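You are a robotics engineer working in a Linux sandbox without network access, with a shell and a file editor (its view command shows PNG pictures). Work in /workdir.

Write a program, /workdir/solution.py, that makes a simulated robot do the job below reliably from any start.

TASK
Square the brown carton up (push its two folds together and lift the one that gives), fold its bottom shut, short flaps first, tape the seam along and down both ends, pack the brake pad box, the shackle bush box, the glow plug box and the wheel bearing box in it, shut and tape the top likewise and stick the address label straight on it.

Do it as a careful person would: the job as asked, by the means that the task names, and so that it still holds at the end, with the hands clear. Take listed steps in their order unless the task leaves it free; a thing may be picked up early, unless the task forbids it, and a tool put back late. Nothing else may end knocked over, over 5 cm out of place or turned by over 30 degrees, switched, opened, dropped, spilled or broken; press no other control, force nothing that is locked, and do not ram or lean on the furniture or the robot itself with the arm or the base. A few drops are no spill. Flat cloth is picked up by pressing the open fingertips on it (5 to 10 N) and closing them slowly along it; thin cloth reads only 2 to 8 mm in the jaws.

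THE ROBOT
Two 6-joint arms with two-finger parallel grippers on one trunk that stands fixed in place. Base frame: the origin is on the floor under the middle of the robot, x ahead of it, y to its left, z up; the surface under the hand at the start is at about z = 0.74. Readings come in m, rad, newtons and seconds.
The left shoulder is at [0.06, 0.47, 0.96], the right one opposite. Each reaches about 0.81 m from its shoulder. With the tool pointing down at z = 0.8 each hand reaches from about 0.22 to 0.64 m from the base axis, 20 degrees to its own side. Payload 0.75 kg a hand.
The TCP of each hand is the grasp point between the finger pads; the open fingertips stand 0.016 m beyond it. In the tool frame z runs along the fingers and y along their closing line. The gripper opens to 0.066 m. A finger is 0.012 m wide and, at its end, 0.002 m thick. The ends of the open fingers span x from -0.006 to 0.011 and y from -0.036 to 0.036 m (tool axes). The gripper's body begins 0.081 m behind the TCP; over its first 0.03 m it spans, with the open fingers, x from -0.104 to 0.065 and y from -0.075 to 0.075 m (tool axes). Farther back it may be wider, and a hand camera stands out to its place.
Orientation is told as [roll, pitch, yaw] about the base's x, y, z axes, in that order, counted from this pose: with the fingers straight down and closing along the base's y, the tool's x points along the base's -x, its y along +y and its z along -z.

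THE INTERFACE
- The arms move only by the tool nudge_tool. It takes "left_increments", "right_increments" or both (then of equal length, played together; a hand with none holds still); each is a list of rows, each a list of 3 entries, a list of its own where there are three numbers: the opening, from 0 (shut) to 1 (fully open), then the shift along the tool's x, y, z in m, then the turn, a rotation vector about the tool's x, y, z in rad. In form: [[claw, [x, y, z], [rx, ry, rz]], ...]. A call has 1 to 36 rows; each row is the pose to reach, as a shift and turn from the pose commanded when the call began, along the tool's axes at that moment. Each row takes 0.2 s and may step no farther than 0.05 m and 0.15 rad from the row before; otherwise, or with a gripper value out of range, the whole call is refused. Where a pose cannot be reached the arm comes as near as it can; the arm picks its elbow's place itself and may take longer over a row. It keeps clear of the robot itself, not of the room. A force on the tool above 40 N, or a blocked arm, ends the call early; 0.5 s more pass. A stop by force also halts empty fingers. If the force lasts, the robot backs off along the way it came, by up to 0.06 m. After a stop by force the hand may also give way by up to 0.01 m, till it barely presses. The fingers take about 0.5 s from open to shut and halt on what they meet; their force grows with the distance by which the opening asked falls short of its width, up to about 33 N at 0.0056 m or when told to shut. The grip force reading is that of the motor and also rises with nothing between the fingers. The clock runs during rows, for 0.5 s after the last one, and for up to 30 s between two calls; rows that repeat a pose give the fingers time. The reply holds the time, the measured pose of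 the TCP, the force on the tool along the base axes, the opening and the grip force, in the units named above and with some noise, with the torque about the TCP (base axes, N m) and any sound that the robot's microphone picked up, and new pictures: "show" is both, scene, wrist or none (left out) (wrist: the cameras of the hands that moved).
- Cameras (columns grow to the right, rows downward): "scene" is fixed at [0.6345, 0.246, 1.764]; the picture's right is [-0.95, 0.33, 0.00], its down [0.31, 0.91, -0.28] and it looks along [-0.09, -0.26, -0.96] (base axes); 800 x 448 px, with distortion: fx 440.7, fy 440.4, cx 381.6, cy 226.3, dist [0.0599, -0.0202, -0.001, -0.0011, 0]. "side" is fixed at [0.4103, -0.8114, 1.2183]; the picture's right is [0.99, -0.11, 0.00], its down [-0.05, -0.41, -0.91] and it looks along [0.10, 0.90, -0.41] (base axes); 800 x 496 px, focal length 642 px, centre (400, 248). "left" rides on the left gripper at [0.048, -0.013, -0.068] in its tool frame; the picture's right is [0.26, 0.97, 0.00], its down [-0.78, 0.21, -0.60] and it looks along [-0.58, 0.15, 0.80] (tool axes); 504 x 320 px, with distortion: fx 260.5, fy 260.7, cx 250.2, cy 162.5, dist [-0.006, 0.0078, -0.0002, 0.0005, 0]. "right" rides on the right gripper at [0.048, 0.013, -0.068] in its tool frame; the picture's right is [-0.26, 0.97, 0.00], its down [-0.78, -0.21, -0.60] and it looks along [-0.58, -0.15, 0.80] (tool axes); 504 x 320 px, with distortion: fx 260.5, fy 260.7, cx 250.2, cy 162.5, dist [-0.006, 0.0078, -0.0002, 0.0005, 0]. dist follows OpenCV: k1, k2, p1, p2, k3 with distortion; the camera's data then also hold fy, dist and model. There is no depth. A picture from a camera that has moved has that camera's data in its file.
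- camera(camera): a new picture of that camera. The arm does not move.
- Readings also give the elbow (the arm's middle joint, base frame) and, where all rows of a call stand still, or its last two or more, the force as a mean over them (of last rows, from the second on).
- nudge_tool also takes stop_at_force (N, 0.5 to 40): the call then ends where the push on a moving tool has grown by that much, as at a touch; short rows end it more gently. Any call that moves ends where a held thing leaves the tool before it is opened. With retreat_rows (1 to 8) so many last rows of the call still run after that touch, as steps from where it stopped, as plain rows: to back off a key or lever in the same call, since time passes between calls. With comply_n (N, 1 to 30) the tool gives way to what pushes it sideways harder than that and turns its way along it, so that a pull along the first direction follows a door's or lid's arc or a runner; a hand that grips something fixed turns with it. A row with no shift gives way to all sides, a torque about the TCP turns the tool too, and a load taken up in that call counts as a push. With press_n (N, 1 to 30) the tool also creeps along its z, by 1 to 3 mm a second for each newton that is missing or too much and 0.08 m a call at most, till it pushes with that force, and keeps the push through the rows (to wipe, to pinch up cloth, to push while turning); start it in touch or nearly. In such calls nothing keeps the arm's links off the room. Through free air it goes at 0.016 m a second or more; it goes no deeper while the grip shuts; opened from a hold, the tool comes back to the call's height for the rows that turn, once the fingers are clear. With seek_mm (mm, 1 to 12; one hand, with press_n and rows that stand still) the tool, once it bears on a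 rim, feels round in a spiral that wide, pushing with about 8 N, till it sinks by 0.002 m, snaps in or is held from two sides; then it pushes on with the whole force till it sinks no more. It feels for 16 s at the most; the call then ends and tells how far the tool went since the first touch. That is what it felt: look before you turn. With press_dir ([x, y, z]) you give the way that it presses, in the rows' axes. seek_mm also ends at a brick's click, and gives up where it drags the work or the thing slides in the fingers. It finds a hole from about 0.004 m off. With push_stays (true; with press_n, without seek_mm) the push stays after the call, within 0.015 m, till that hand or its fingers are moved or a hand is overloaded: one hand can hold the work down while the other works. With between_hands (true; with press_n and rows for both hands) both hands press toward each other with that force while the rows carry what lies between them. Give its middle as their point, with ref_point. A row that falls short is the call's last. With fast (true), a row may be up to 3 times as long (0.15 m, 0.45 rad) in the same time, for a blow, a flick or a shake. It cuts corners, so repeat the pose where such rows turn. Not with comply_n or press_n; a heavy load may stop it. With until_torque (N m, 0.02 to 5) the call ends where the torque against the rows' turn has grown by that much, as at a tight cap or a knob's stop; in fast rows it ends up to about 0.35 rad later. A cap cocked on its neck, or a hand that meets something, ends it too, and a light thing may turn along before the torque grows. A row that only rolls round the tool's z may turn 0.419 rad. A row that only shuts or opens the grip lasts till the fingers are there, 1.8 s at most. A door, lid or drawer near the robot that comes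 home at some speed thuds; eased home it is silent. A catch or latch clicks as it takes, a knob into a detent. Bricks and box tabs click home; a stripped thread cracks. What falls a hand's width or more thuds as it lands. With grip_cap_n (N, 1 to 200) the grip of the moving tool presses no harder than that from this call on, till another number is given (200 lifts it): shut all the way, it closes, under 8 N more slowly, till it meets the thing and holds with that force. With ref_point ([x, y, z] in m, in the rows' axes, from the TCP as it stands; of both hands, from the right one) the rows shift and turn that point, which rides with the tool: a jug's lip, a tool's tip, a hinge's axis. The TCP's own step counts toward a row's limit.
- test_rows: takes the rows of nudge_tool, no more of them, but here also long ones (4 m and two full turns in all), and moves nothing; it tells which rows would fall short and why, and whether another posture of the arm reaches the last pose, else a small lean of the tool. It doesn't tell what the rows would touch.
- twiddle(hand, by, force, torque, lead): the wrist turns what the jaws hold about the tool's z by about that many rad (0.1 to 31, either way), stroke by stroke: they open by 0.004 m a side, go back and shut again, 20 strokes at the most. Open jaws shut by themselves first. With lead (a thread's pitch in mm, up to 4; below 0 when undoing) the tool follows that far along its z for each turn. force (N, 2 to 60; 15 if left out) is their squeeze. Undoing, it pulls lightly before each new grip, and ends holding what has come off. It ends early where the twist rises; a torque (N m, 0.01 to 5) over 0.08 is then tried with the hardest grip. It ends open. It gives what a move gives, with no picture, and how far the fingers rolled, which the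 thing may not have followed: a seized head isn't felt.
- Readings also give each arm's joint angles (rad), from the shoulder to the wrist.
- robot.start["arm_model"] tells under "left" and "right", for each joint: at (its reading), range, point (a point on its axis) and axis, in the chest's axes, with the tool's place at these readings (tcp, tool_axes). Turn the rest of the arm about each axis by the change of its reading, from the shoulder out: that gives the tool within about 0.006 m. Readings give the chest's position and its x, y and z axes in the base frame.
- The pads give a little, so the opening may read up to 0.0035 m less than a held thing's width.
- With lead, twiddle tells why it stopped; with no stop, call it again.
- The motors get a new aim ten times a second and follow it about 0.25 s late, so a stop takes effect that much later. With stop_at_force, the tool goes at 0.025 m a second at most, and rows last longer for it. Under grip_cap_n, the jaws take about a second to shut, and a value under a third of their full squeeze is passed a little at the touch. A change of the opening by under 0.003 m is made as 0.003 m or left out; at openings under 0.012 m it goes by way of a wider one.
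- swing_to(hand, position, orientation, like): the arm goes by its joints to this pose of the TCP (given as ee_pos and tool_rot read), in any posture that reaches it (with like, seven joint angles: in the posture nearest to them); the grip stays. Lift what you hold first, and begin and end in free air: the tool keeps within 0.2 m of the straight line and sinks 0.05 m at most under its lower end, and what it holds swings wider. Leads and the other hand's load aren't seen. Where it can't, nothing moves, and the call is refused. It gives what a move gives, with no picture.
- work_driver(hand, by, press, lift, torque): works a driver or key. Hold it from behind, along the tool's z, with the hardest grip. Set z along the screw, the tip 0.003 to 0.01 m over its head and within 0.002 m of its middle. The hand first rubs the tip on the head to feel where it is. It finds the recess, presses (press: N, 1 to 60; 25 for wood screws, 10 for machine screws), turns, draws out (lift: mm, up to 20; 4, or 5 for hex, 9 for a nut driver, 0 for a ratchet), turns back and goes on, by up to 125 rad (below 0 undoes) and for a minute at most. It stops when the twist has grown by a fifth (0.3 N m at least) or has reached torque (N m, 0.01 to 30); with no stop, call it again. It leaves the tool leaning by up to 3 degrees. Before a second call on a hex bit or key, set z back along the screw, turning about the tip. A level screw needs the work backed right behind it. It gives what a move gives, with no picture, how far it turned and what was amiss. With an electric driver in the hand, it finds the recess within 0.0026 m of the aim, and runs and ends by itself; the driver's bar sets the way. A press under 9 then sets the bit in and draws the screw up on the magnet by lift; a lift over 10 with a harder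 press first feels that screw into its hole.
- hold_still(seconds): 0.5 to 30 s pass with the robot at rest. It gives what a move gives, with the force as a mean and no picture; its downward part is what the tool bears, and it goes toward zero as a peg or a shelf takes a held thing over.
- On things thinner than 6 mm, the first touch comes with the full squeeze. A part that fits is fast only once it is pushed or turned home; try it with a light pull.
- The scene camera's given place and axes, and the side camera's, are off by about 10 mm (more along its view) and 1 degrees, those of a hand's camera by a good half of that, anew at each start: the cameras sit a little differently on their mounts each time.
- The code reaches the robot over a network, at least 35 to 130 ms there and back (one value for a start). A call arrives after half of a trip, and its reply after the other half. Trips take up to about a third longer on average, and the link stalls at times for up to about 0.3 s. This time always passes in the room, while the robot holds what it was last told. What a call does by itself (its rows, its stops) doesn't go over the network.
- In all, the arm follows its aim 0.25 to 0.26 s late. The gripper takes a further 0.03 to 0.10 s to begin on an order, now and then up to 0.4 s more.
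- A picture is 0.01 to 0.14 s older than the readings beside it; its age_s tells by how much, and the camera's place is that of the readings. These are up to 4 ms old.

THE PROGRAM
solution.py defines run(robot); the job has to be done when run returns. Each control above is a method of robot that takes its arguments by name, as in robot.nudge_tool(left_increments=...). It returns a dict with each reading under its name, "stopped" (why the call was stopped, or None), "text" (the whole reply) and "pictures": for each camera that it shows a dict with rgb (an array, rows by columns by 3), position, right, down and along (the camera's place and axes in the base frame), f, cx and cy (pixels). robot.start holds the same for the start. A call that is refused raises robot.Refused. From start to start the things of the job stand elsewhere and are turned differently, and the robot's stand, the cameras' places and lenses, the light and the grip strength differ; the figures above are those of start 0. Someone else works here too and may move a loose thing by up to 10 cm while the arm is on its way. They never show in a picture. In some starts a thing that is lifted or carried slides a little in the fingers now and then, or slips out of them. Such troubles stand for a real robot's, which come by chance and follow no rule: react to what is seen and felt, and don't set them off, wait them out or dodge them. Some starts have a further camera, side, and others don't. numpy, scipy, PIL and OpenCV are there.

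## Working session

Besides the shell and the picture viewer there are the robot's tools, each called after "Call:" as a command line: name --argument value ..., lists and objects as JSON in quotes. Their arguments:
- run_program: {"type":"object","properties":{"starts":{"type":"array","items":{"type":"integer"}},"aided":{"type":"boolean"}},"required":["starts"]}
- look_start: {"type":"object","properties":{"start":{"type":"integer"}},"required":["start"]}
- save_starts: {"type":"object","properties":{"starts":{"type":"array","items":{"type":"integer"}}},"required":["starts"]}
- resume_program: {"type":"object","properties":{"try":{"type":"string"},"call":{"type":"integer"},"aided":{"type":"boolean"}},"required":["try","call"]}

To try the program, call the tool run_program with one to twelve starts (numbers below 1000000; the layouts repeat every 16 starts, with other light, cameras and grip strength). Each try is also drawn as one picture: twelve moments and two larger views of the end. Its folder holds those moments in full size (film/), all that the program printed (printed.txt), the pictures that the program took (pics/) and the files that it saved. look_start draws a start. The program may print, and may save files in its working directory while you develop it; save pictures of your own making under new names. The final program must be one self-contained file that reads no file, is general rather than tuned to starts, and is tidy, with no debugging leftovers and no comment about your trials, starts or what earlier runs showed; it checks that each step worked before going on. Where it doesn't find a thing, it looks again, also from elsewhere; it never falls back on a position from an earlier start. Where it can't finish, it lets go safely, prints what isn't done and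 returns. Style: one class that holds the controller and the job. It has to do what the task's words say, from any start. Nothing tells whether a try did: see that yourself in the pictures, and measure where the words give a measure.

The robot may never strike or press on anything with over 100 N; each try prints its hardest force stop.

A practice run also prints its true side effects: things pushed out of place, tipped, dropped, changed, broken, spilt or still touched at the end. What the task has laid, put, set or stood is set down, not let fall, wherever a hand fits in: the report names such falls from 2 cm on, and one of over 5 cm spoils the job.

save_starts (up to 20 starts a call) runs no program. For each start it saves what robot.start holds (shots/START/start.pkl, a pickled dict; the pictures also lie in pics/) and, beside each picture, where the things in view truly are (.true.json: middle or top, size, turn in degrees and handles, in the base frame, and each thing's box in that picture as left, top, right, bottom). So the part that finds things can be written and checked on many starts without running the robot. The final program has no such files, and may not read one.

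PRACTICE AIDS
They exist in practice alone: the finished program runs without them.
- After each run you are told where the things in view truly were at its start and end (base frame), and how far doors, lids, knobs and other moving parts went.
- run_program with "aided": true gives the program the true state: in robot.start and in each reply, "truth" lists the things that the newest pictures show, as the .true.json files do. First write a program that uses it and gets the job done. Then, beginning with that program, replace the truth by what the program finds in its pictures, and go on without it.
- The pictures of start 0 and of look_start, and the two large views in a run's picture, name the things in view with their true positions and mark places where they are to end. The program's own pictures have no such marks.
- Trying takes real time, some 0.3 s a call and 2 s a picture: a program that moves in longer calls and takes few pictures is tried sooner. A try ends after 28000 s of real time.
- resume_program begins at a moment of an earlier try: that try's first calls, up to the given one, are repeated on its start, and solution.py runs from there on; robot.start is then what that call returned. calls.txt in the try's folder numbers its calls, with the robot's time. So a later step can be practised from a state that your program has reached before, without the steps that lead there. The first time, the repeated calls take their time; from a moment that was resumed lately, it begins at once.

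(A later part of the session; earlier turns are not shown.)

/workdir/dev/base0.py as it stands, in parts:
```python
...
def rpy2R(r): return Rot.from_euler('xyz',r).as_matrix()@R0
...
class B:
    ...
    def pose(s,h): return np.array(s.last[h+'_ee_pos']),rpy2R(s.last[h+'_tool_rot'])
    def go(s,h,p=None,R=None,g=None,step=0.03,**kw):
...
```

```bash
cd /workdir; ls runs/002_start0 runs/002_start0/pics | head -80; cat runs/002_start0/calls.txt | cut -c1-300; cat > dev/mont.py <<'E'
import sys,cv2,numpy as np,os
# usage: mont.py out cols scale files...
out,cols,sc=sys.argv[1],int(sys.argv[2]),float(sys.argv[3]); fs=sys.argv[4:]
ims=[cv2.resize(cv2.imread(f),None,fx=sc,fy=sc,interpolation=cv2.INTER_CUBIC if sc>1 else cv2.INTER_AREA) for f in fs]
H=max(i.shape[0] for i in ims); W=max(i.shape[1] for i in ims)
rows=(len(ims)+cols-1)//cols
M=np.zeros((rows*H,cols*W,3),np.uint8)
for k,(im,f) in enumerate(zip(ims,fs)):
    cv2.putText(im,os.path.basename(f)[:-4],(4,16),0,0.5,(0,255,255),1)
    M[k//cols*H:k//cols*H+im.shape[0],k%cols*W:k%cols*W+im.shape[1]]=im
cv2.imwrite(out,M)
E
python3 dev/mont.py v/m.png 3 1 $(ls runs/002_start0/pics/*_right.png runs/002_start0/pics/*_left.png | grep -v 000_)
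python3 - <<'E'
import json,glob
for f in sorted(glob.glob('/workdir/runs/002_start0/pics/*.true.json'))[:12]:
    for t in json.load(open(f))['things']:
        if 'tape' in t['name']: print(f[-22:],t)
E
```

```text
runs/002_start0:
calls.txt
film
film.png
pics
printed.txt
solution.py

runs/002_start0/pics:
000_left.json
000_left.png
000_right.json
000_right.png
000_scene.json
000_scene.png
000_side.json
000_side.png
001_right.json
001_right.png
002_right.json
002_right.png
003_right.json
003_right.png
005_right.json
005_right.png
006_right.json
006_right.png
007_right.json
007_right.png
009_right.json
009_right.png
011_right.json
011_right.png
012_left.json
012_left.png
012_scene.json
012_scene.png
013_left.json
013_left.png
014_side.json
014_side.png
1 3.0 s nudge_tool
2 4.3 s nudge_tool
3 5.5 s nudge_tool
4 8.4 s nudge_tool
5 10.0 s nudge_tool
6 11.2 s nudge_tool
7 12.9 s nudge_tool
8 14.3 s nudge_tool
9 15.0 s nudge_tool
10 16.8 s nudge_tool
11 18.6 s nudge_tool
12 18.6 s camera
```

View /workdir/v/m.png

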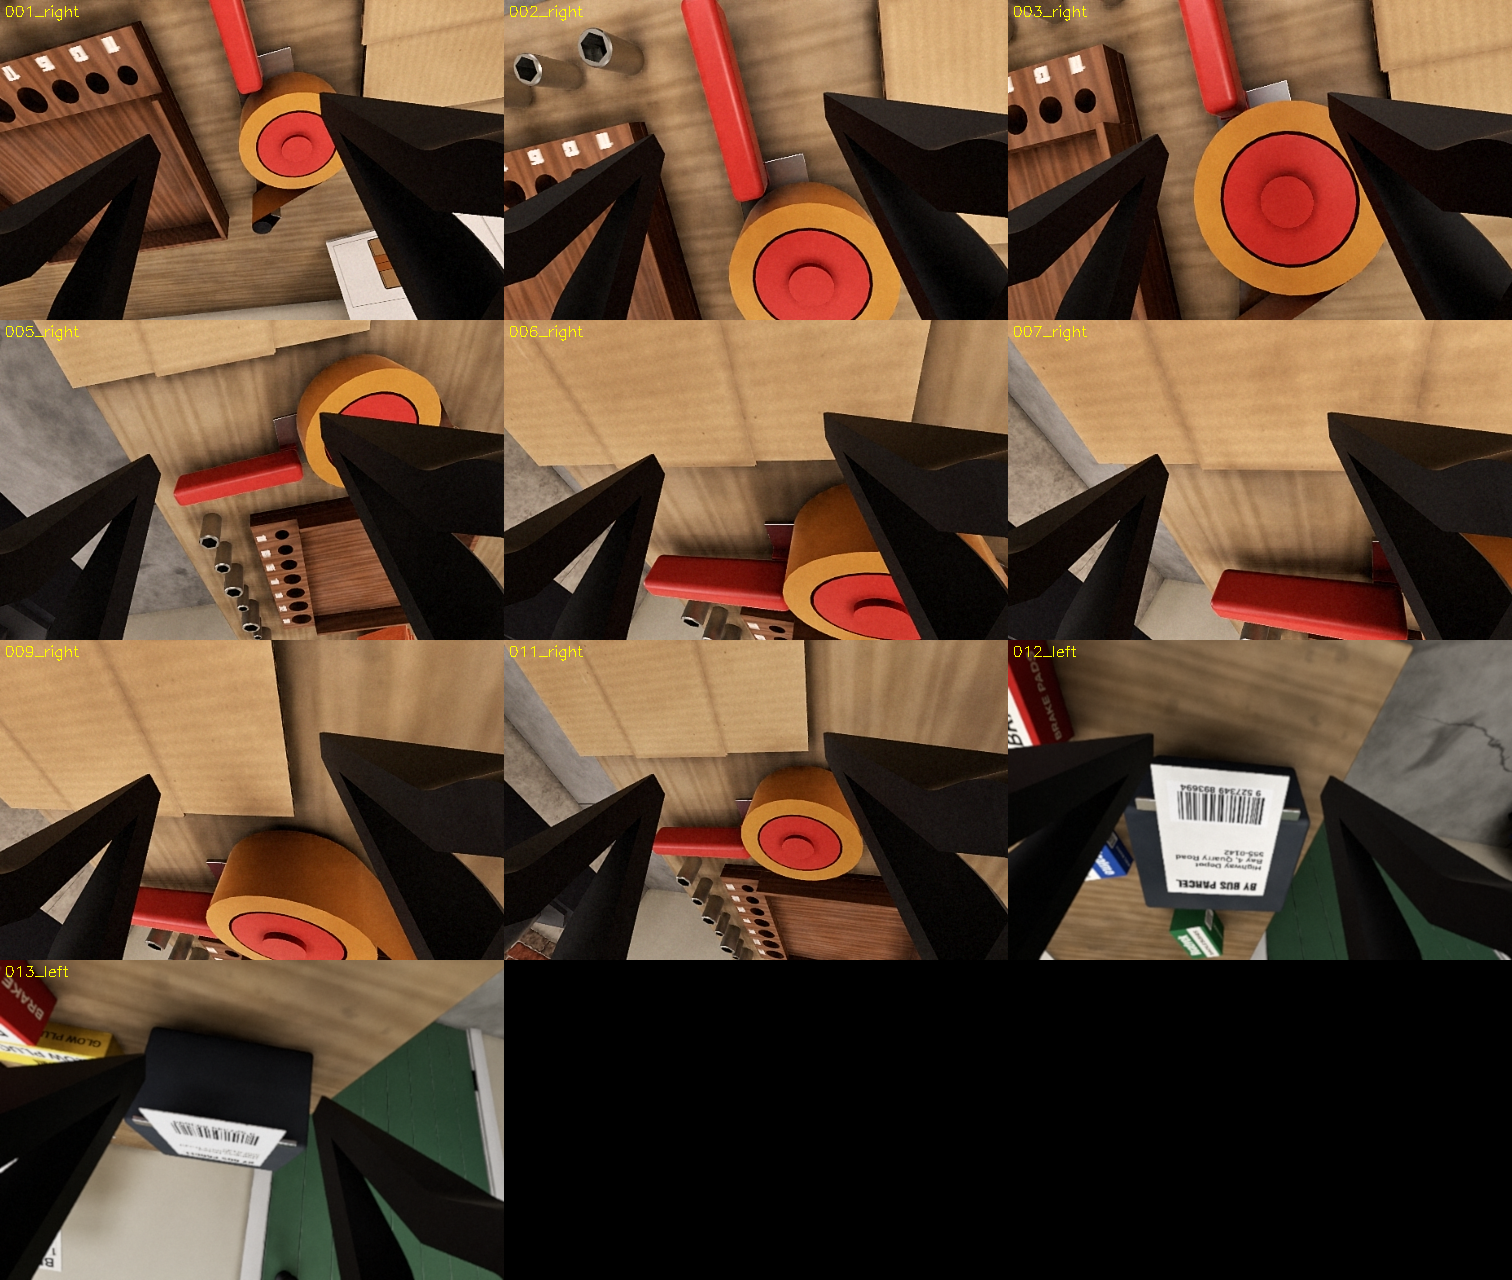

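```bash
cd /workdir; python3 - <<'E'
import json,glob,cv2,numpy as np
for i in range(16):
    seen=False
    for f in sorted(glob.glob(f'/workdir/shots/{i}/pics/*.true.json')):
        for t in json.load(open(f))['things']:
            if 'tape' in t['name'] and not seen: print(i,t); seen=True
def crop(f,x0,y0,x1,y1,W=520,H=400):
    im=cv2.imread(f)[y0:y1,x0:x1]; s=min(W/im.shape[1],H/im.shape[0]); im=cv2.resize(im,None,fx=s,fy=s,interpolation=cv2.INTER_CUBIC)
    o=np.zeros((H,W,3),np.uint8); o[:im.shape[0],:im.shape[1]]=im[:H,:W]; return o
a=[crop('shots/14/pics/000_scene.png',610,170,750,360),crop('shots/9/pics/000_scene.png',95,110,255,250),crop('shots/12/pics/000_scene.png',90,245,230,425),
crop('shots/1/pics/000_side.png',500,370,740,496),crop('shots/3/pics/000_side.png',355,185,535,255),crop('shots/2/pics/000_side.png',540,370,800,496)]
cv2.imwrite('v/m.png',np.vstack([np.hstack(a[:3]),np.hstack(a[3:])]))
im=cv2.imread('shots/5/pics/000_side.png')[80:380,490:800]
cv2.imwrite('v/m2.png',cv2.resize(im,None,fx=3,fy=3,interpolation=cv2.INTER_CUBIC))
E
```

```text
(no output)
```

View /workdir/v/m.png

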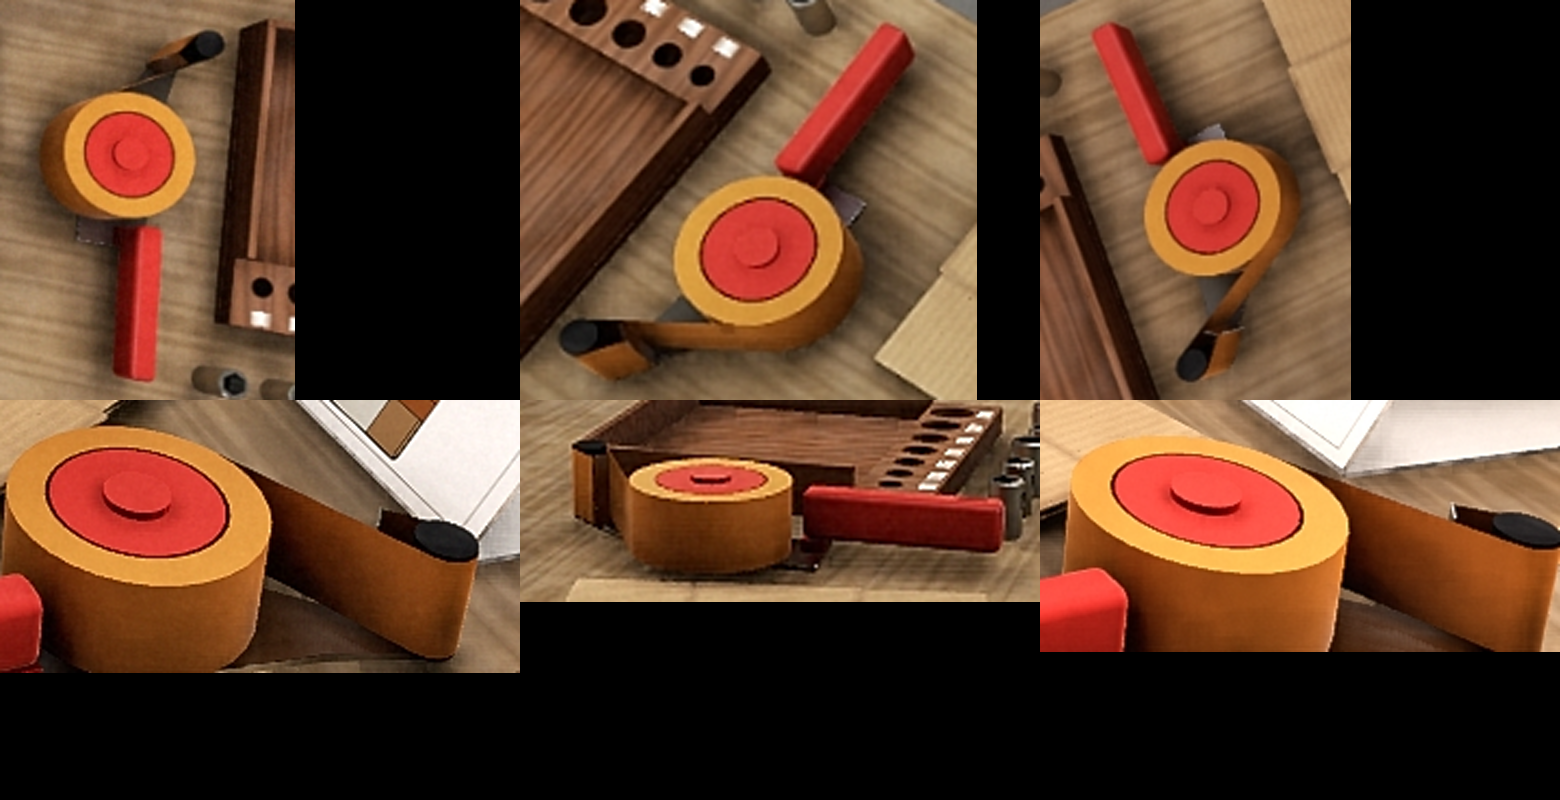

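View /workdir/v/m2.png

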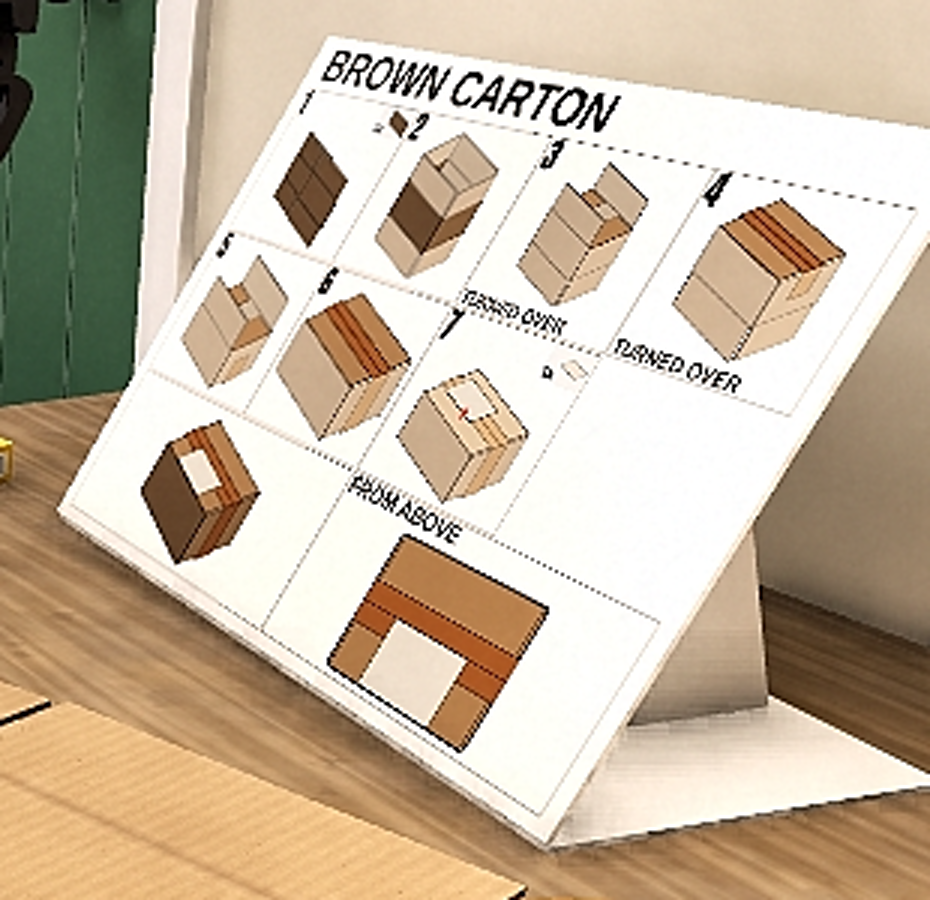

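```bash
cd /workdir; cat > solution.py <<'E'
import os,sys
print(os.getcwd(), os.path.exists('/workdir/dev/base0.py'), os.listdir('.'))
sys.path.insert(0,'/workdir/dev')
from base0 import *
import time
def txt(r): return [l for l in r['text'].split('\n') if not l.startswith(('left_','right_','chest','clock'))]
def run(robot):
    b=B(robot)
    t=time.time()
    b.go('right',[0.45,-0.30,0.92],rpy2R([0,0,-1.57]),show='wrist')
    print([t for t in b.last['truth'] if 'tape' in t['name']] if isinstance(b.last['truth'],list) else b.last['truth'])
    b.go('right',[0.55,-0.25,0.80],rpy2R([-0.3,0,-1.57])); print(txt(b.last))
    r=robot.test_rows(right_increments=[[1,[0,0,-0.15],[0,0,0]]]); print(r)
    b.go('right',[0.55,-0.25,0.95],rpy2R([-0.3,0,-1.57])); print(txt(b.last), b.last.keys())
    b.go('right',[0.55,-0.25,0.85],rpy2R([-0.3,0,-1.57])); print(txt(b.last))
    b.cmd['right']=b.pose('right')
    b.go('right',[0.35,-0.25,0.85],rpy2R([0,0,0]),g=0); print(txt(b.last))
    b.go('right',[0.45,-0.2,0.80]); 
    print(time.time()-t)
    for z in np.arange(0.78,0.735,-0.004):
        b.go('right',[0.45,-0.2,z]); print(round(z,3),b.last['right_ee_pos'],b.last['right_wrist_torque'])
    print(time.time()-t)
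    b.go('right',[0.45,-0.2,0.80]); 
    b.go('right',[0.45,-0.2,0.73],stop_at_force=6); print(txt(b.last),b.last['right_ee_pos'])
    b.cmd['right']=b.pose('right')
    b.go('right'); b.go('right',b.cmd['right'][0]+[0,0,0.05]); 
    print(time.time()-t)
    b.go('right',[0.45,-0.2,0.78]); 
    b.go('right',press_n=8); print(txt(b.last),b.last['right_ee_pos'])
    r=robot.nudge_tool(right_increments=[[0,[0,0,0],[0,0,0]]]*12,press_n=8); print(txt(r),r['right_ee_pos'],r['right_ft_force'])
    r=robot.nudge_tool(right_increments=[[0,[0,0,0],[0,0,0]]]*3); print(txt(r),r['right_ee_pos'],r['right_ft_force'])
    r=robot.nudge_tool(right_increments=[[0,[0,0,-0.03],[0,0,0]]]*3); print(txt(r),r['right_ee_pos'],r['right_ft_force'],r['clock'])
    print(time.time()-t)
    open('test.txt','w').write('x')
    try: open('/workdir/v/test.txt','w').write('x'); print('can write')
    except Exception as e: print(e)
E
```

```text
(no output)
```

Call:
run_program --starts '[0]' --aided true

```text
start 0: the program ran to its end; ended at 35 s after 28 calls; force stops 1, the hardest at 40 N; side effects: none; picture: runs/003_start0/film.png
truly, at the start (base frame, m): brown carton middle [0.443, -0.035, 0.742], turned -93.0 degrees; brake pad box middle [0.378, 0.154, 0.759], turned -174.0 degrees; brown carton inside top [0.398, -0.033, 0.818], turned -93.0 degrees; shackle bush box middle [0.668, 0.313, 0.76], turned -154.0 degrees; glow plug box middle [0.472, 0.165, 0.752], turned -85.0 degrees; wheel bearing box middle [0.551, 0.189, 0.751], turned 22.0 degrees; address label middle [0.443, 0.309, 0.815], turned -83.0 degrees; label feeder middle [0.469, 0.312, 0.777], turned -83.0 degrees; brown carton back bottom flap middle [0.346, -0.18, 0.751], turned to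 0.0 degrees (shut 90.0, open 0.0); brown carton front bottom flap middle [0.354, -0.03, 0.742], turned to 0.0 degrees (shut 90.0, open 0.0); brown carton left bottom flap middle [0.36, 0.004, 0.748], turned to 0.0 degrees (shut 90.0, open 0.0); brown carton right bottom flap middle [0.349, -0.215, 0.744], turned to -0.0 degrees (shut 90.0, open 0.0); brown carton back wall middle [0.435, -0.185, 0.751], turned to 178.0 degrees (shut 90.0, open 0.0); brown carton left wall middle [0.445, 0.0, 0.748], turned to 2.0 degrees (shut 90.0, open 0.0); brown carton right wall middle [0.433, -0.22, 0.744], turned to 2.0 degrees (shut 90.0, open 0.0); brown carton back top flap middle [0.524, -0.189, 0.751], turned to 0.0 degrees (shut 90.0, open 0.0)
truly, at the end (base frame, m): brown carton middle [0.448, -0.034, 0.742], turned -94.0 degrees; brake pad box middle [0.378, 0.154, 0.759], turned -174.0 degrees; brown carton inside top [0.403, -0.031, 0.818], turned -94.0 degrees; shackle bush box middle [0.668, 0.313, 0.76], turned -154.0 degrees; glow plug box middle [0.472, 0.165, 0.752], turned -85.0 degrees; wheel bearing box middle [0.551, 0.189, 0.751], turned 22.0 degrees; address label middle [0.443, 0.309, 0.815], turned -83.0 degrees; brown carton back wall middle [0.438, -0.184, 0.751], turned to 178.0 degrees (shut 90.0, open 0.0); brown carton right wall middle [0.435, -0.219, 0.744], turned to 2.0 degrees (shut 90.0, open 0.0); brown carton back top flap middle [0.526, -0.19, 0.751], turned to 0.0 degrees (shut 90.0, open 0.0); brown carton right top flap middle [0.52, -0.225, 0.744], turned to 0.1 degrees (shut 90.0, open 0.0); brown carton right bottom flap middle [0.351, -0.213, 0.744], turned to 0.0 degrees (shut 90.0, open 0.0); brown carton back bottom flap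 middle [0.349, -0.178, 0.751], turned to 0.0 degrees (shut 90.0, open 0.0); brown carton front top flap middle [0.536, -0.04, 0.742], turned to -0.0 degrees (shut 90.0, open 0.0); brown carton front bottom flap middle [0.359, -0.028, 0.742], turned to -0.0 degrees (shut 90.0, open 0.0); red tape gun middle [0.509, -0.381, 0.769], turned 2.0 degrees
truly, parts that move: brown carton back bottom flap turns from 90 (shut) to 0 (open) degrees: 0 at the start, 0 to 0 on the way, 0 at the end; brown carton front bottom flap turns from 90 (shut) to 0 (open) degrees: 0 at the start, 0 to 0 on the way, -0 at the end; brown carton left bottom flap turns from 90 (shut) to 0 (open) degrees: 0 at the start, 0 to 0 on the way, 0 at the end; brown carton right bottom flap turns from 90 (shut) to 0 (open) degrees: -0 at the start, -0 to -0 on the way, 0 at the end; brown carton back wall turns from 90 (shut) to 0 (open) degrees: 178 at the start, 178 to 178 on the way, 178 at the end; brown carton left wall turns from 90 (shut) to 0 (open) degrees: 2 at the start, 2 to 2 on the way, 2 at the end; brown carton right wall turns from 90 (shut) to 0 (open) degrees: 2 at the start, 2 to 2 on the way, 2 at the end; brown carton back top flap turns from 90 (shut) to 0 (open) degrees: 0 at the start, 0 to 0 on the way, 0 at the end
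05] F [-6.3, -4.9, 21.4] None
0.756 [0.4504, -0.1992, 0.7674] [-0.21, 0.41, -0.01]
right err [0.0007 0.001  0.0154] [ 0.002 -0.007  0.005] F [-10.3, -7.6, 26.9] None
0.752 [0.4507, -0.199, 0.7674] [-0.19, 0.48, -0.01]
right err [0.0015 0.0014 0.0193] [ 0.004 -0.01   0.007] F [-13.4, -8.5, 29.4] None
0.748 [0.4515, -0.1986, 0.7673] [-0.25, 0.57, -0.02]
right err [0.0025 0.002  0.0232] [ 0.007 -0.015  0.007] F [-14.8, -9.6, 35.1] None
0.744 [0.4525, -0.198, 0.7672] [-0.27, 0.57, 0.01]
right err [0.0036 0.0023 0.0281] [ 0.009 -0.021  0.008] F [-0.3, 0.1, 0.1] stopped in row 1 (right hand): the force on the tool passed its limit at 40 N (the readings are from after the stop); the commanded pose is now the measured one
0.74 [0.4536, -0.1977, 0.7681] [0.08, -0.04, 0.01]
right err [0.0048 0.0029 0.032 ] [ 0.011 -0.026  0.01 ] F [0.3, 0.6, 1.9] None
0.736 [0.4548, -0.1971, 0.768] [-0.02, 0.07, 0.01]
20.219348907470703
right err [-0.0019 -0.0023  0.0176] [-0.007 -0.002  0.009] F [0.0, -1.6, -3.4] None
right err [0.0037 0.0038 0.0379] [ 0.014 -0.024  0.007] F [1.4, 0.2, 1.8] stopped in row 3 (right hand): the force on the tool changed by as much as was asked; the commanded pose now lies on the row's line, as far along as the tool got
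["right joints allow a turn about the tool's z of: [2.443, -3.665]", 'stops so far: 1, the hardest at 40 N', "stopped in row 3 (right hand): the force on the tool changed by as much as was asked; the commanded pose now lies on the row's line, as far along as the tool got"] [0.4537, -0.1962, 0.7679]
right err [ 0.     -0.0001  0.    ] [0. 0. 0.] F [4.4, 2.1, 0.7] None
right err [-0.0055 -0.0045 -0.0098] [-0.019  0.024 -0.   ] F [0.3, -0.2, -2.7] None
26.80529022216797
right err [0.0019 0.0022 0.006 ] [ 0.    -0.004  0.   ] F [0.3, 1.1, 2.6] None
right err [0.0018 0.0021 0.0021] [ 0.001 -0.006  0.002] F [1.0, 1.0, 1.8] None
["right joints allow a turn about the tool's z of: [2.443, -3.665]", 'stops so far: 1, the hardest at 40 N'] [0.4518, -0.1979, 0.7821]
["right joints allow a turn about the tool's z of: [2.443, -3.665]", 'stops so far: 1, the hardest at 40 N'] [0.4526, -0.1978, 0.7676] [-2.5, -1.5, 10.2]
["right joints allow a turn about the tool's z of: [2.443, -3.665]", 'stops so far: 1, the hardest at 40 N'] [0.4526, -0.1978, 0.7676] [-2.4, -1.3, 8.6]
["right joints allow a turn about the tool's z of: [2.443, -3.665]", 'stops so far: 1, the hardest at 40 N'] [0.4478, -0.2013, 0.781] [3.4, 3.2, -4.0] 35.0
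33.86969304084778
can write
```

```bash
ls /workdir/runs/*
```

```text
/workdir/runs/002_start0:
calls.txt
film
film.png
pics
printed.txt
solution.py

/workdir/runs/003_start0:
calls.txt
film
film.png
pics
printed.txt
solution.py
test.txt
```

```bash
cd /workdir; cut -c1-700 runs/003_start0/printed.txt | head -34
```

```text
/workdir/runs/003_start0 True ['.link', 'solution.py', 'printed.txt', 'pics']
right err [0.001  0.0031 0.005 ] [ 0.014 -0.009  0.013] F [0.6, -0.7, 2.6] None
[{'name': 'red tape gun', 'centre': [0.509, -0.381, 0.769], 'size': [0.307, 0.125, 0.058], 'yaw': 2.0, 'tilt': 0, 'foot_top_z': [0.74, 0.798], 'handles': [[0.416, -0.402, 0.769]]}]
right err [-0.0046  0.0041  0.0009] [0.009 0.004 0.006] F [-10.9, -4.0, 0.2] None
["right joints allow a turn about the tool's z of: [1.047, -4.887]"]
{'stopped': None, 'text': 'right hand would fall short: row 1 (row 1: joint 2 at its end (1 is at the shoulder); short by 0.111 m and 0.0 rad; no clear posture reaches the last pose from here)', 'right hand would fall short': 'row 1 (row 1: joint 2 at its end (1 is at the shoulder); short by 0.111 m and 0.0 rad; no clear posture reaches the last pose from here)', 'truth': [{'name': 'brown carton', 'centre': [0.443, -0.035, 0.742], 'size': [0.22, 0.101, 0.004], 'yaw': -93.0, 'tilt': 0, 'foot_top_z': [0.74, 0.743]}, {'name': 'brake pad box', 'centre': [0.378, 0.154, 0.759], 'size': [0.1, 0.052, 0.038], 'yaw': -174.0, 'tilt': 0, 'foot_top_z': [0.74, 0.778]}, {'name': 'brown carton inside', 'top
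right err [-0.0013  0.0009 -0.0487] [0.011 0.004 0.006] F [-4.8, -2.2, 0.6] None
['right hand out of reach, approached as far as the arm can: row 4 (row 4: the arm is stretched; short by 0.021 m and 0.0 rad)', "right joints allow a turn about the tool's z of: [1.047, -5.061]"] dict_keys(['stopped', 'text', 'clock', 'left_ee_pos', 'left_tool_rot', 'left_ft_force', 'left_wrist_torque', 'left_opening', 'left_gripper_force', 'left_joint angles', 'left_elbow', 'right_ee_pos', 'right_tool_rot', 'right_ft_force', 'right_wrist_torque', 'right_opening', 'right_gripper_force', 'right_joint angles', 'right_elbow', 'right hand out of reach, approached as far as the arm can', "right joints allow a turn about the tool's z of", 'chest position', 'chest axes', 'truth', 'pictures'])
right err [-0.0009  0.002  -0.0453] [ 0.014 -0.003 -0.006] F [1.1, -0.8, 1.5] None
["right joints allow a turn about the tool's z of: [1.047, -4.887]"]
right err [-0.0001 -0.0031 -0.0082] [-0.014  0.012 -0.007] F [5.0, 3.3, -2.1] None
["right joints allow a turn about the tool's z of: [2.269, -3.665]"]
right err [-0.0046 -0.0014 -0.0048] [-0.01   0.007  0.007] F [-5.3, -2.9, 2.3] None
9.641296625137329
right err [-0.0016  0.0004 -0.001 ] [-0.005 -0.     0.007] F [-0.9, 0.5, 2.0] None
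0.78 [0.4484, -0.1996, 0.779] [-0.03, 0.04, 0.0]
right err [-0.0021  0.0002 -0.0016] [-0.007  0.004  0.007] F [-2.7, -2.1, 1.8] None
0.776 [0.4479, -0.1998, 0.7744] [-0.05, 0.08, -0.05]
right err [-0.0008  0.0003  0.0004] [-0.004 -0.     0.005] F [-0.5, 0.2, 1.3] None
0.772 [0.4492, -0.1997, 0.7724] [-0.04, 0.02, -0.03]
right err [-0.0008  0.0003  0.0009] [-0.004 -0.002  0.005] F [-0.3, -0.8, 2.8] None
0.768 [0.4492, -0.1997, 0.7689] [-0.05, 0.08, -0.02]
right err [-0.0004  0.0002  0.0037] [-0.004 -0.002  0.005] F [-1.2, 0.2, 8.6] None
0.764 [0.4496, -0.1998, 0.7677] [-0.07, 0.18, -0.04]
right err [-0.0001  0.0003  0.0076] [-0.002 -0.004  0.005] F [-2.8, -2.1, 16.0] None
0.76 [0.4499, -0.1997, 0.7676] [-0.15, 0.35, 0.0]
right err [0.0004 0.0008 0.0114] [ 0.    -0.007  0.005] F [-6.3, -4.9, 21.4] None
0.756 [0.4504, -0.1992, 0.7674] [-0.21, 0.41, -0.01]
right err [0.0007 0.001  0.0154] [ 0.002 -0.007  0.005] F [-10.3, -7.6, 26.9] None
0.752 [0.4507, -0.199, 0.7674] [-0.19, 0.48, -0.01]
right err [0.0015 0.0014 0.0193] [ 0.004 -0.01   0.007] F [-13.4, -8.5, 29.4] None
0.748 [0.4515, -0.1986, 0.7673] [-0.25, 0.57, -0.02]
right err [0.0025 0.002  0.0232] [ 0.007 -0.015  0.007] F [-14.8, -9.6, 35.1] None
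0.744 [0.4525, -0.198, 0.7672] [-0.27, 0.57, 0.01]
```

```bash
cd /workdir; cat > dev/core.py <<'E'
import numpy as np, cv2
from scipy.spatial.transform import Rotation as Rot

HANDS = ("left", "right")
DOWN = np.diag([-1.0, 1.0, -1.0])
LINK_TO_TOOL = np.array([[0.0, 0, 1], [0, 1, 0], [-1, 0, 0]])
X, Y, Z = np.eye(3)
rad = np.radians
def unit(v):
    v = np.asarray(v, float)
    return v / np.linalg.norm(v)
def turn(axis, angle):
    return Rot.from_rotvec(unit(axis) * angle).as_matrix()
def rotvec(R):
    return Rot.from_matrix(R).as_rotvec()
def tool_axes(z, y):
    z = unit(z); y = unit(np.asarray(y, float) - z * np.dot(y, z))
    return np.column_stack([np.cross(y, z), y, z])
def rpy2R(r): return Rot.from_euler('xyz', r).as_matrix() @ DOWN
def R2rpy(R): return Rot.from_matrix(R @ DOWN).as_euler('xyz')
def Rx(a): c,s=np.cos(a),np.sin(a); return np.array([[1,0,0],[0,c,-s],[0,s,c]])
def Ry(a): c,s=np.cos(a),np.sin(a); return np.array([[c,0,s],[0,1,0],[-s,0,c]])
def Rz(a): c,s=np.cos(a),np.sin(a); return np.array([[c,-s,0],[s,c,0],[0,0,1]])
SH={'left':np.array([0.06,0.47,0.96]),'right':np.array([0.06,-0.47,0.96])}
LO=np.array([-3.054,-1.815,0.035,-3.054,-1.8326,-3.054]); HI=np.array([3.054,1.2217,3.1067,3.054,2.199,3.054])
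def sgn(h): return np.array([-1,1,1,-1,1,-1.]) if h=='left' else np.ones(6)
def q6(q7): return np.delete(np.array(q7,float),2)
def fk(h,q,full=False):
    a=q*sgn(h); R=Rz(a[0])@Ry(a[1]); e=SH[h]+R@[0.06,0,0.3]; R=R@Ry(a[2]-np.pi/2); w=e+R@[0.3,0,0]
    R=R@Rx(a[3])@Ry(a[4])@Rx(a[5])@LINK_TO_TOOL
    return (w+0.1997*R[:,2],R,e,w) if full else (w+0.1997*R[:,2],R)
def ik_all(h,p,R):
    w=p-0.1997*R[:,2]-SH[h]; a0=np.arctan2(w[1],w[0]); r=np.hypot(w[0],w[1]); d=np.hypot(r,w[2]); L1=np.hypot(0.06,0.3); L2=0.3
    if d>L1+L2-1e-4: return []
    A=np.arccos((L1*L1+d*d-L2*L2)/(2*L1*d)); B=np.arccos((L1*L1+L2*L2-d*d)/(2*L1*L2))
    lean=np.arctan2(r,w[2])-A; a1=lean-np.arctan2(0.06,0.3); a2=np.pi-B+np.arctan2(0.06,0.3)
    M=(Rz(a0)@Ry(a1+a2-np.pi/2)).T@R@LINK_TO_TOOL.T
    out=[]
    for s in (1,-1):
        a4=s*np.arccos(np.clip(M[0,0],-1,1)); a3=np.arctan2(s*M[1,0],-s*M[2,0]); a5=np.arctan2(s*M[0,1],s*M[0,2])
        out.append(np.array([a0,a1,a2,a3,a4,a5])*sgn(h))
    return out
def margin(q): return min((q-LO).min(),(HI-q).min())
def ik(h,p,R,near=None):
    S=[q for q in ik_all(h,np.array(p,float),R) if margin(q)>0]
    if not S: return None
    near=np.array([0,0,0,0,1,0]) if near is None else near
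    return min(S,key=lambda q:np.abs(q-near)[3:].sum())

class Core:
    def __init__(s,robot):
        s.robot=robot; s.last=robot.start; s.calls=0
        s.cmd={h:s.pose(h) for h in HANDS}; s.grip={h:1.0 for h in HANDS}; s.truth={}
    def pose(s,h): return np.array(s.last[h+'_ee_pos']),rpy2R(s.last[h+'_tool_rot'])
    def joints(s,h): return q6(s.last[h+'_joint angles'])
    def force(s,h): return np.array(s.last[h+'_ft_force'])
    def call(s,name,**kw):
        r=getattr(s.robot,name)(**kw); s.calls+=1
        if 'clock' in r: s.last=r
        if 'truth' in r: s.truth={t['name'].replace('brown carton ',''):t for t in r['truth']}
        return r
    def notes(s): return [l for l in s.last['text'].split('\n') if not l.startswith(('left_','right_','chest','clock','left joints','right joints','stops so'))]
    def follow(s,ways,step=0.04,tstep=0.14,hold=0,tag='',**kw):
        """ways: {hand:[(p,R[,g]),...]} equal length lists"""
        hs=list(ways); cur={h:s.cmd[h] for h in hs}; g={h:s.grip[h] for h in hs}; rows={h:[] for h in hs}
        for k in range(len(ways[hs[0]])):
            n=1; seg={}
            for h in hs:
                w=ways[h][k]; p=cur[h][0] if w[0] is None else np.array(w[0],float); R=cur[h][1] if w[1] is None else w[1]
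                if len(w)>2 and w[2] is not None: g[h]=w[2]
                rv=rotvec(R@cur[h][1].T); seg[h]=(p,R,rv)
                n=max(n,int(np.ceil(np.linalg.norm(p-cur[h][0])/step-1e-6)),int(np.ceil(np.linalg.norm(rv)/tstep-1e-6)))
            for h in hs:
                p,R,rv=seg[h]
                for i in range(1,n+1): rows[h].append((cur[h][0]+(p-cur[h][0])*i/n,Rot.from_rotvec(rv*i/n).as_matrix()@cur[h][1],g[h]))
                cur[h]=(p,R)
        for h in hs: rows[h]+=[rows[h][-1]]*hold
        N=len(rows[hs[0]]); i=0
        while i<N:
            j=min(N,i+36)
            for h in hs:
                for k in range(i,j):
                    if np.linalg.norm(rotvec(s.cmd[h][1].T@rows[h][k][1]))>2.9: j=k; break
            args=dict(kw)
            if j<N: args.pop('show',None)
            for h in hs:
                p0,Ra=s.cmd[h]
                args[h+'_increments']=[[float(gg),[float(x) for x in Ra.T@(p-p0)],[float(x) for x in rotvec(Ra.T@R)]] for p,R,gg in rows[h][i:j]]
            r=s.call('nudge_tool',**args)
            bad=r['stopped'] or 'out of reach' in r['text']
            for h in hs:
                pm,Rm=s.pose(h)
                if bad and 'measured one' in r['text']: s.cmd[h]=(pm,Rm)
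                elif bad:
                    P=[s.cmd[h]]+[x[:2] for x in rows[h][i:j]]; best=None
                    for a,b in zip(P[:-1],P[1:]):
                        d=b[0]-a[0]; t=np.clip(np.dot(pm-a[0],d)/max(d@d,1e-12),0,1); c=a[0]+t*d
                        e=np.linalg.norm(c-pm)+0.1*np.linalg.norm(rotvec(Rm@b[1].T))
                        if best is None or e<best[0]: best=(e,c,Rot.from_rotvec(rotvec(b[1]@a[1].T)*t).as_matrix()@a[1])
                    s.cmd[h]=best[1:]
                else: s.cmd[h]=rows[h][j-1][:2]
                s.grip[h]=rows[h][j-1][2]
                if 'press_n' in kw and not bad:
                    d=s.cmd[h][1]@np.array(kw.get('press_dir',Z),float); s.cmd[h]=(s.cmd[h][0]+d*(np.dot(pm-s.cmd[h][0],d)+kw['press_n']/1500),s.cmd[h][1])
            i=j
            if bad: break
        s.report(hs,tag)
        return s.last
    def report(s,hs,tag=''):
        o=f'{s.calls} t{s.last["clock"]:.0f} {tag}'
        for h in hs:
            pm,Rm=s.pose(h); o+=f' {h[0]}:{np.round(pm,3).tolist()} e{np.round((pm-s.cmd[h][0])*1000).astype(int).tolist()} F{np.round(s.force(h)).astype(int).tolist()} o{s.last[h+"_opening"]:.4f}'
        n=s.notes()
        print(o,*[x[:150] for x in n])
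    def go(s,h,p=None,R=None,g=None,**kw): return s.follow({h:[(p,R,g)]},**kw)
    def by(s,h,d,**kw): return s.go(h,s.cmd[h][0]+d,**kw)
    def swing(s,h,p,R,like=None):
        kw={}
        if like is None: like=ik(h,p,R)
        if like is not None: kw['like']=[float(x) for x in np.insert(like,2,0)]
        s.call('swing_to',hand=h,position=[float(x) for x in p],orientation=[float(x) for x in R2rpy(R)],**kw)
        s.cmd[h]=(np.array(p,float),R); s.report([h],'swing q'+str(np.round(s.joints(h),2).tolist()))
    def settle(s,h,p,R=None,n=2,tol=0.0012):
        for _ in range(n):
            pm,Rm=s.pose(h)
            if np.linalg.norm(pm-p)<tol: break
            s.go(h,s.cmd[h][0]+(p-pm),None if R is None else R@Rm.T@s.cmd[h][1])
    def pic(s,*cams):
        return {c:s.call('camera',camera=c)['pictures'][c] for c in cams}
    def tell(s,*keys):
        for n,t in s.truth.items():
            if any(k in n for k in keys) or not keys:
                print('   ',n,t.get('centre',t.get('top')),*[f'{k}={t[k]}' for k in ('now','yaw','tilt') if k in t])
    def angles(s):
        print('    ',{n:t['now'] for n,t in s.truth.items() if 'now' in t},*[(t['centre'],t['yaw'],t['tilt']) for n,t in s.truth.items() if n=='brown carton'])
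E
python3 - <<'E'
import sys,pickle; sys.path.insert(0,'dev')
from core import *
for i in range(4):
    s=pickle.load(open(f'shots/{i}/start.pkl','rb'))
    for h in HANDS:
        q=q6(s['arm_model'][h]['at']); p,R=fk(h,q); print(np.round(p-s['arm_model'][h]['tcp']-[0,0,0.96],4),np.round(p-s[h+'_ee_pos'],4),np.abs(R.T-s['arm_model'][h]['tool_axes']).max().round(4),np.abs(ik(h,p,R)-q).max().round(5))
E
cat > solution.py <<'E'
import sys; sys.path.insert(0,'/workdir/dev')
from core import *
def run(robot):
    b=Core(robot)
    c=np.array([0.443,-0.035,0.74]); a=rad(-93); u=-np.array([np.cos(a),np.sin(a),0]); v=np.cross(u,Z)
    LF=c+0.11*u; RF=c-0.26*u
    def RL(t): return tool_axes(-Z*np.cos(t)-u*np.sin(t),u)
    def RR(t): return tool_axes(-Z*np.cos(t)+u*np.sin(t),u)
    tipL=np.array([0,0,0.016]); tipR=np.array([0,-0.033,0.016])
    def L(p,t): return (p-RL(t)@tipL,RL(t),0)
    def R_(p,t): return (p-RR(t)@tipR,RR(t),1)
    tl,tr=rad(10),rad(25)
    b.follow({'left':[L(LF+0.018*u+0.12*Z,tl),L(LF+0.018*u+0.025*Z,tl)],'right':[R_(RF-0.018*u+0.12*Z,tr),R_(RF-0.018*u+0.025*Z,tr)]},show='both')
    zt={}
    for h in HANDS:
        b.by(h,-0.04*Z,stop_at_force=6,step=0.004)
    zl=(b.cmd['left'][0]+b.cmd['left'][1]@tipL)[2]-0.74; zr=(b.cmd['right'][0]+b.cmd['right'][1]@tipR)[2]-0.74
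    print(zl,zr)
    b.pic('side')
    for d in (0.008,0.0,-0.005,-0.01,-0.015):
        b.follow({'left':[L(LF+d*u+zl*Z,tl)],'right':[R_(RF-d*u+zr*Z,tr)]},step=0.005,hold=2)
        b.pic('side'); b.angles()
    for dz in (0.005,0.01,0.02,0.03):
        b.follow({'left':[L(LF+d*u+zl*Z,tl)],'right':[R_(RF-d*u+(zr+dz)*Z,tr)]},step=0.005,hold=2)
        b.pic('side'); b.angles()
E
```

```text
[ 0.0003 -0.0003 -0.0001] [ 0.0005 -0.0001  0.    ] 0.0008 0.0
[ 0.0002  0.0004 -0.0001] [ 0.      0.0003 -0.0001] 0.0009 0.0
[ 0.0002 -0.0002 -0.0001] [ 0.0001 -0.0001 -0.    ] 0.0009 0.0
[ 0.0004  0.0002 -0.    ] [ 0.0004  0.0001 -0.    ] 0.0008 0.0
[ 0.0003 -0.0004 -0.0001] [ 0.0002 -0.0005 -0.0002] 0.0008 0.0
[ 0.0001  0.0004 -0.0001] [ 0.0002  0.0006 -0.0002] 0.0009 0.0
[ 0.0002 -0.0003 -0.    ] [ 0.0003 -0.0004  0.0001] 0.001 0.0
[ 0.0001  0.0003 -0.0002] [0.     0.0002 0.    ] 0.0009 0.0
```

Call:
run_program --starts '[0]' --aided true

```text
start 0: the program ran to its end; ended at 19 s after 22 calls; force stops 0; side effects: carton right is still touched; carton left is still touched; picture: runs/004_start0/film.png
truly, at the start (base frame, m): brown carton middle [0.443, -0.035, 0.742], turned -93.0 degrees; brake pad box middle [0.378, 0.154, 0.759], turned -174.0 degrees; brown carton inside top [0.398, -0.033, 0.818], turned -93.0 degrees; shackle bush box middle [0.668, 0.313, 0.76], turned -154.0 degrees; glow plug box middle [0.472, 0.165, 0.752], turned -85.0 degrees; wheel bearing box middle [0.551, 0.189, 0.751], turned 22.0 degrees; address label middle [0.443, 0.309, 0.815], turned -83.0 degrees; label feeder middle [0.469, 0.312, 0.777], turned -83.0 degrees; brown carton back bottom flap middle [0.346, -0.18, 0.751], turned to 0.0 degrees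 (shut 90.0, open 0.0); brown carton front bottom flap middle [0.354, -0.03, 0.742], turned to 0.0 degrees (shut 90.0, open 0.0); brown carton left bottom flap middle [0.36, 0.004, 0.748], turned to 0.0 degrees (shut 90.0, open 0.0); brown carton right bottom flap middle [0.349, -0.215, 0.744], turned to -0.0 degrees (shut 90.0, open 0.0); brown carton back wall middle [0.435, -0.185, 0.751], turned to 178.0 degrees (shut 90.0, open 0.0); brown carton left wall middle [0.445, 0.0, 0.748], turned to 2.0 degrees (shut 90.0, open 0.0); brown carton right wall middle [0.433, -0.22, 0.744], turned to 2.0 degrees (shut 90.0, open 0.0); brown carton back top flap middle [0.524, -0.189, 0.751], turned to 0.0 degrees (shut 90.0, open 0.0)
truly, at the end (base frame, m): brown carton middle [0.448, -0.034, 0.748], turned -94.0 degrees; brake pad box middle [0.378, 0.154, 0.759], turned -174.0 degrees; brown carton inside top [0.404, -0.026, 0.825], turned -94.0 degrees; shackle bush box middle [0.668, 0.313, 0.76], turned -154.0 degrees; glow plug box middle [0.472, 0.165, 0.752], turned -85.0 degrees; wheel bearing box middle [0.551, 0.189, 0.751], turned 22.0 degrees; address label middle [0.443, 0.309, 0.815], turned -83.0 degrees; brown carton right wall middle [0.436, -0.218, 0.762], turned to 2.0 degrees (shut 90.0, open 0.0); brown carton left wall middle [0.451, 0.001, 0.753], turned to 2.0 degrees (shut 90.0, open 0.0); brown carton back wall middle [0.438, -0.183, 0.766], turned to 178.0 degrees (shut 90.0, open 0.0); brown carton right bottom flap middle [0.351, -0.212, 0.762], turned to -0.0 degrees (shut 90.0, open 0.0); brown carton right top flap middle [0.521, -0.224, 0.762], turned to -0.0 degrees (shut 90.0, open 0.0); brown carton left top flap middle [0.535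, -0.004, 0.753], turned to 0.0 degrees (shut 90.0, open 0.0); brown carton left bottom flap middle [0.366, 0.007, 0.753], turned to 0.0 degrees (shut 90.0, open 0.0); brown carton back bottom flap middle [0.35, -0.177, 0.766], turned to 0.0 degrees (shut 90.0, open 0.0); brown carton back top flap middle [0.527, -0.189, 0.766], turned to 0.0 degrees (shut 90.0, open 0.0)
truly, parts that move: brown carton back bottom flap turns from 90 (shut) to 0 (open) degrees: 0 at the start, 0 to 0 on the way, 0 at the end; brown carton front bottom flap turns from 90 (shut) to 0 (open) degrees: 0 at the start, 0 to 0 on the way, 0 at the end; brown carton left bottom flap turns from 90 (shut) to 0 (open) degrees: 0 at the start, 0 to 0 on the way, 0 at the end; brown carton right bottom flap turns from 90 (shut) to 0 (open) degrees: -0 at the start, -0 to -0 on the way, -0 at the end; brown carton back wall turns from 90 (shut) to 0 (open) degrees: 178 at the start, 178 to 178 on the way, 178 at the end; brown carton left wall turns from 90 (shut) to 0 (open) degrees: 2 at the start, 2 to 2 on the way, 2 at the end; brown carton right wall turns from 90 (shut) to 0 (open) degrees: 2 at the start, 2 to 2 on the way, 2 at the end; brown carton back top flap turns from 90 (shut) to 0 (open) degrees: 0 at the start, 0 to 0 on the way, 0 at the end
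34, -0.268, 0.775] e[3, -1, 3] F[-4, -4, 2] o0.0659
     {'right wall': 2.0, 'left wall': 2.0, 'back wall': 178.0, 'right bottom flap': -0.0, 'right top flap': -0.0, 'left top flap': 0.0, 'left bottom flap': 0.0, 'back bottom flap': 0.0, 'back top flap': 0.0} ([0.445, -0.032, 0.742], -93.0, 0)
11 t13  l:[0.457, 0.077, 0.761] e[9, 10, 3] F[-7, 10, 4] o0.0000 r:[0.436, -0.267, 0.772] e[5, -6, 1] F[-5, -6, 2] o0.0659
     {'right wall': 2.0, 'left wall': 2.0, 'back wall': 178.0, 'right bottom flap': -0.0, 'right top flap': -0.0, 'left top flap': 0.0, 'left bottom flap': 0.0, 'back bottom flap': 0.0, 'back top flap': 0.0} ([0.446, -0.033, 0.742], -93.0, 0)
13 t14  l:[0.46, 0.076, 0.761] e[11, 14, 3] F[-8, 13, 7] o0.0000 r:[0.438, -0.268, 0.772] e[7, -11, 1] F[-6, -9, 2] o0.0659
     {'right wall': 2.0, 'left wall': 2.0, 'back wall': 178.0, 'right bottom flap': -0.0, 'right top flap': -0.0, 'left top flap': 0.0, 'left bottom flap': 0.0, 'back bottom flap': 0.0, 'back top flap': 0.0} ([0.449, -0.034, 0.742], -93.0, 0)
15 t15  l:[0.46, 0.076, 0.761] e[12, 14, 3] F[-6, 12, 6] o0.0000 r:[0.437, -0.268, 0.772] e[6, -11, -4] F[0, -6, -2] o0.0659
     {'right wall': 2.0, 'left wall': 2.0, 'back wall': 178.0, 'right bottom flap': -0.0, 'right top flap': -0.0, 'left top flap': 0.0, 'left bottom flap': 0.0, 'back bottom flap': 0.0, 'back top flap': 0.0} ([0.449, -0.034, 0.742], -93.0, 0)
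17 t16  l:[0.46, 0.076, 0.762] e[12, 14, 3] F[-7, 11, 6] o0.0000 r:[0.435, -0.268, 0.773] e[4, -11, -8] F[1, -7, -4] o0.0659
     {'right wall': 2.0, 'left wall': 2.0, 'back wall': 178.0, 'right bottom flap': -0.0, 'right top flap': -0.0, 'left top flap': 0.0, 'left bottom flap': 0.0, 'back bottom flap': 0.0, 'back top flap': 0.0} ([0.448, -0.034, 0.742], -94.0, 0)
19 t18  l:[0.46, 0.076, 0.762] e[12, 14, 3] F[-5, 10, 5] o0.0000 r:[0.436, -0.268, 0.784] e[4, -11, -7] F[2, -6, -4] o0.0659
     {'right wall': 2.0, 'left wall': 2.0, 'back wall': 178.0, 'right bottom flap': -0.0, 'right top flap': -0.0, 'left top flap': 0.0, 'left bottom flap': 0.0, 'back bottom flap': 0.0, 'back top flap': 0.0} ([0.448, -0.034, 0.745], -94.0, 2)
21 t19  l:[0.46, 0.076, 0.762] e[12, 14, 3] F[-6, 11, 5] o0.0000 r:[0.435, -0.267, 0.793] e[3, -11, -8] F[1, -5, -4] o0.0659
     {'right wall': 2.0, 'left wall': 2.0, 'back wall': 178.0, 'right bottom flap': -0.0, 'right top flap': -0.0, 'left top flap': 0.0, 'left bottom flap': 0.0, 'back bottom flap': 0.0, 'back top flap': 0.0} ([0.448, -0.034, 0.748], -94.0, 3)
```

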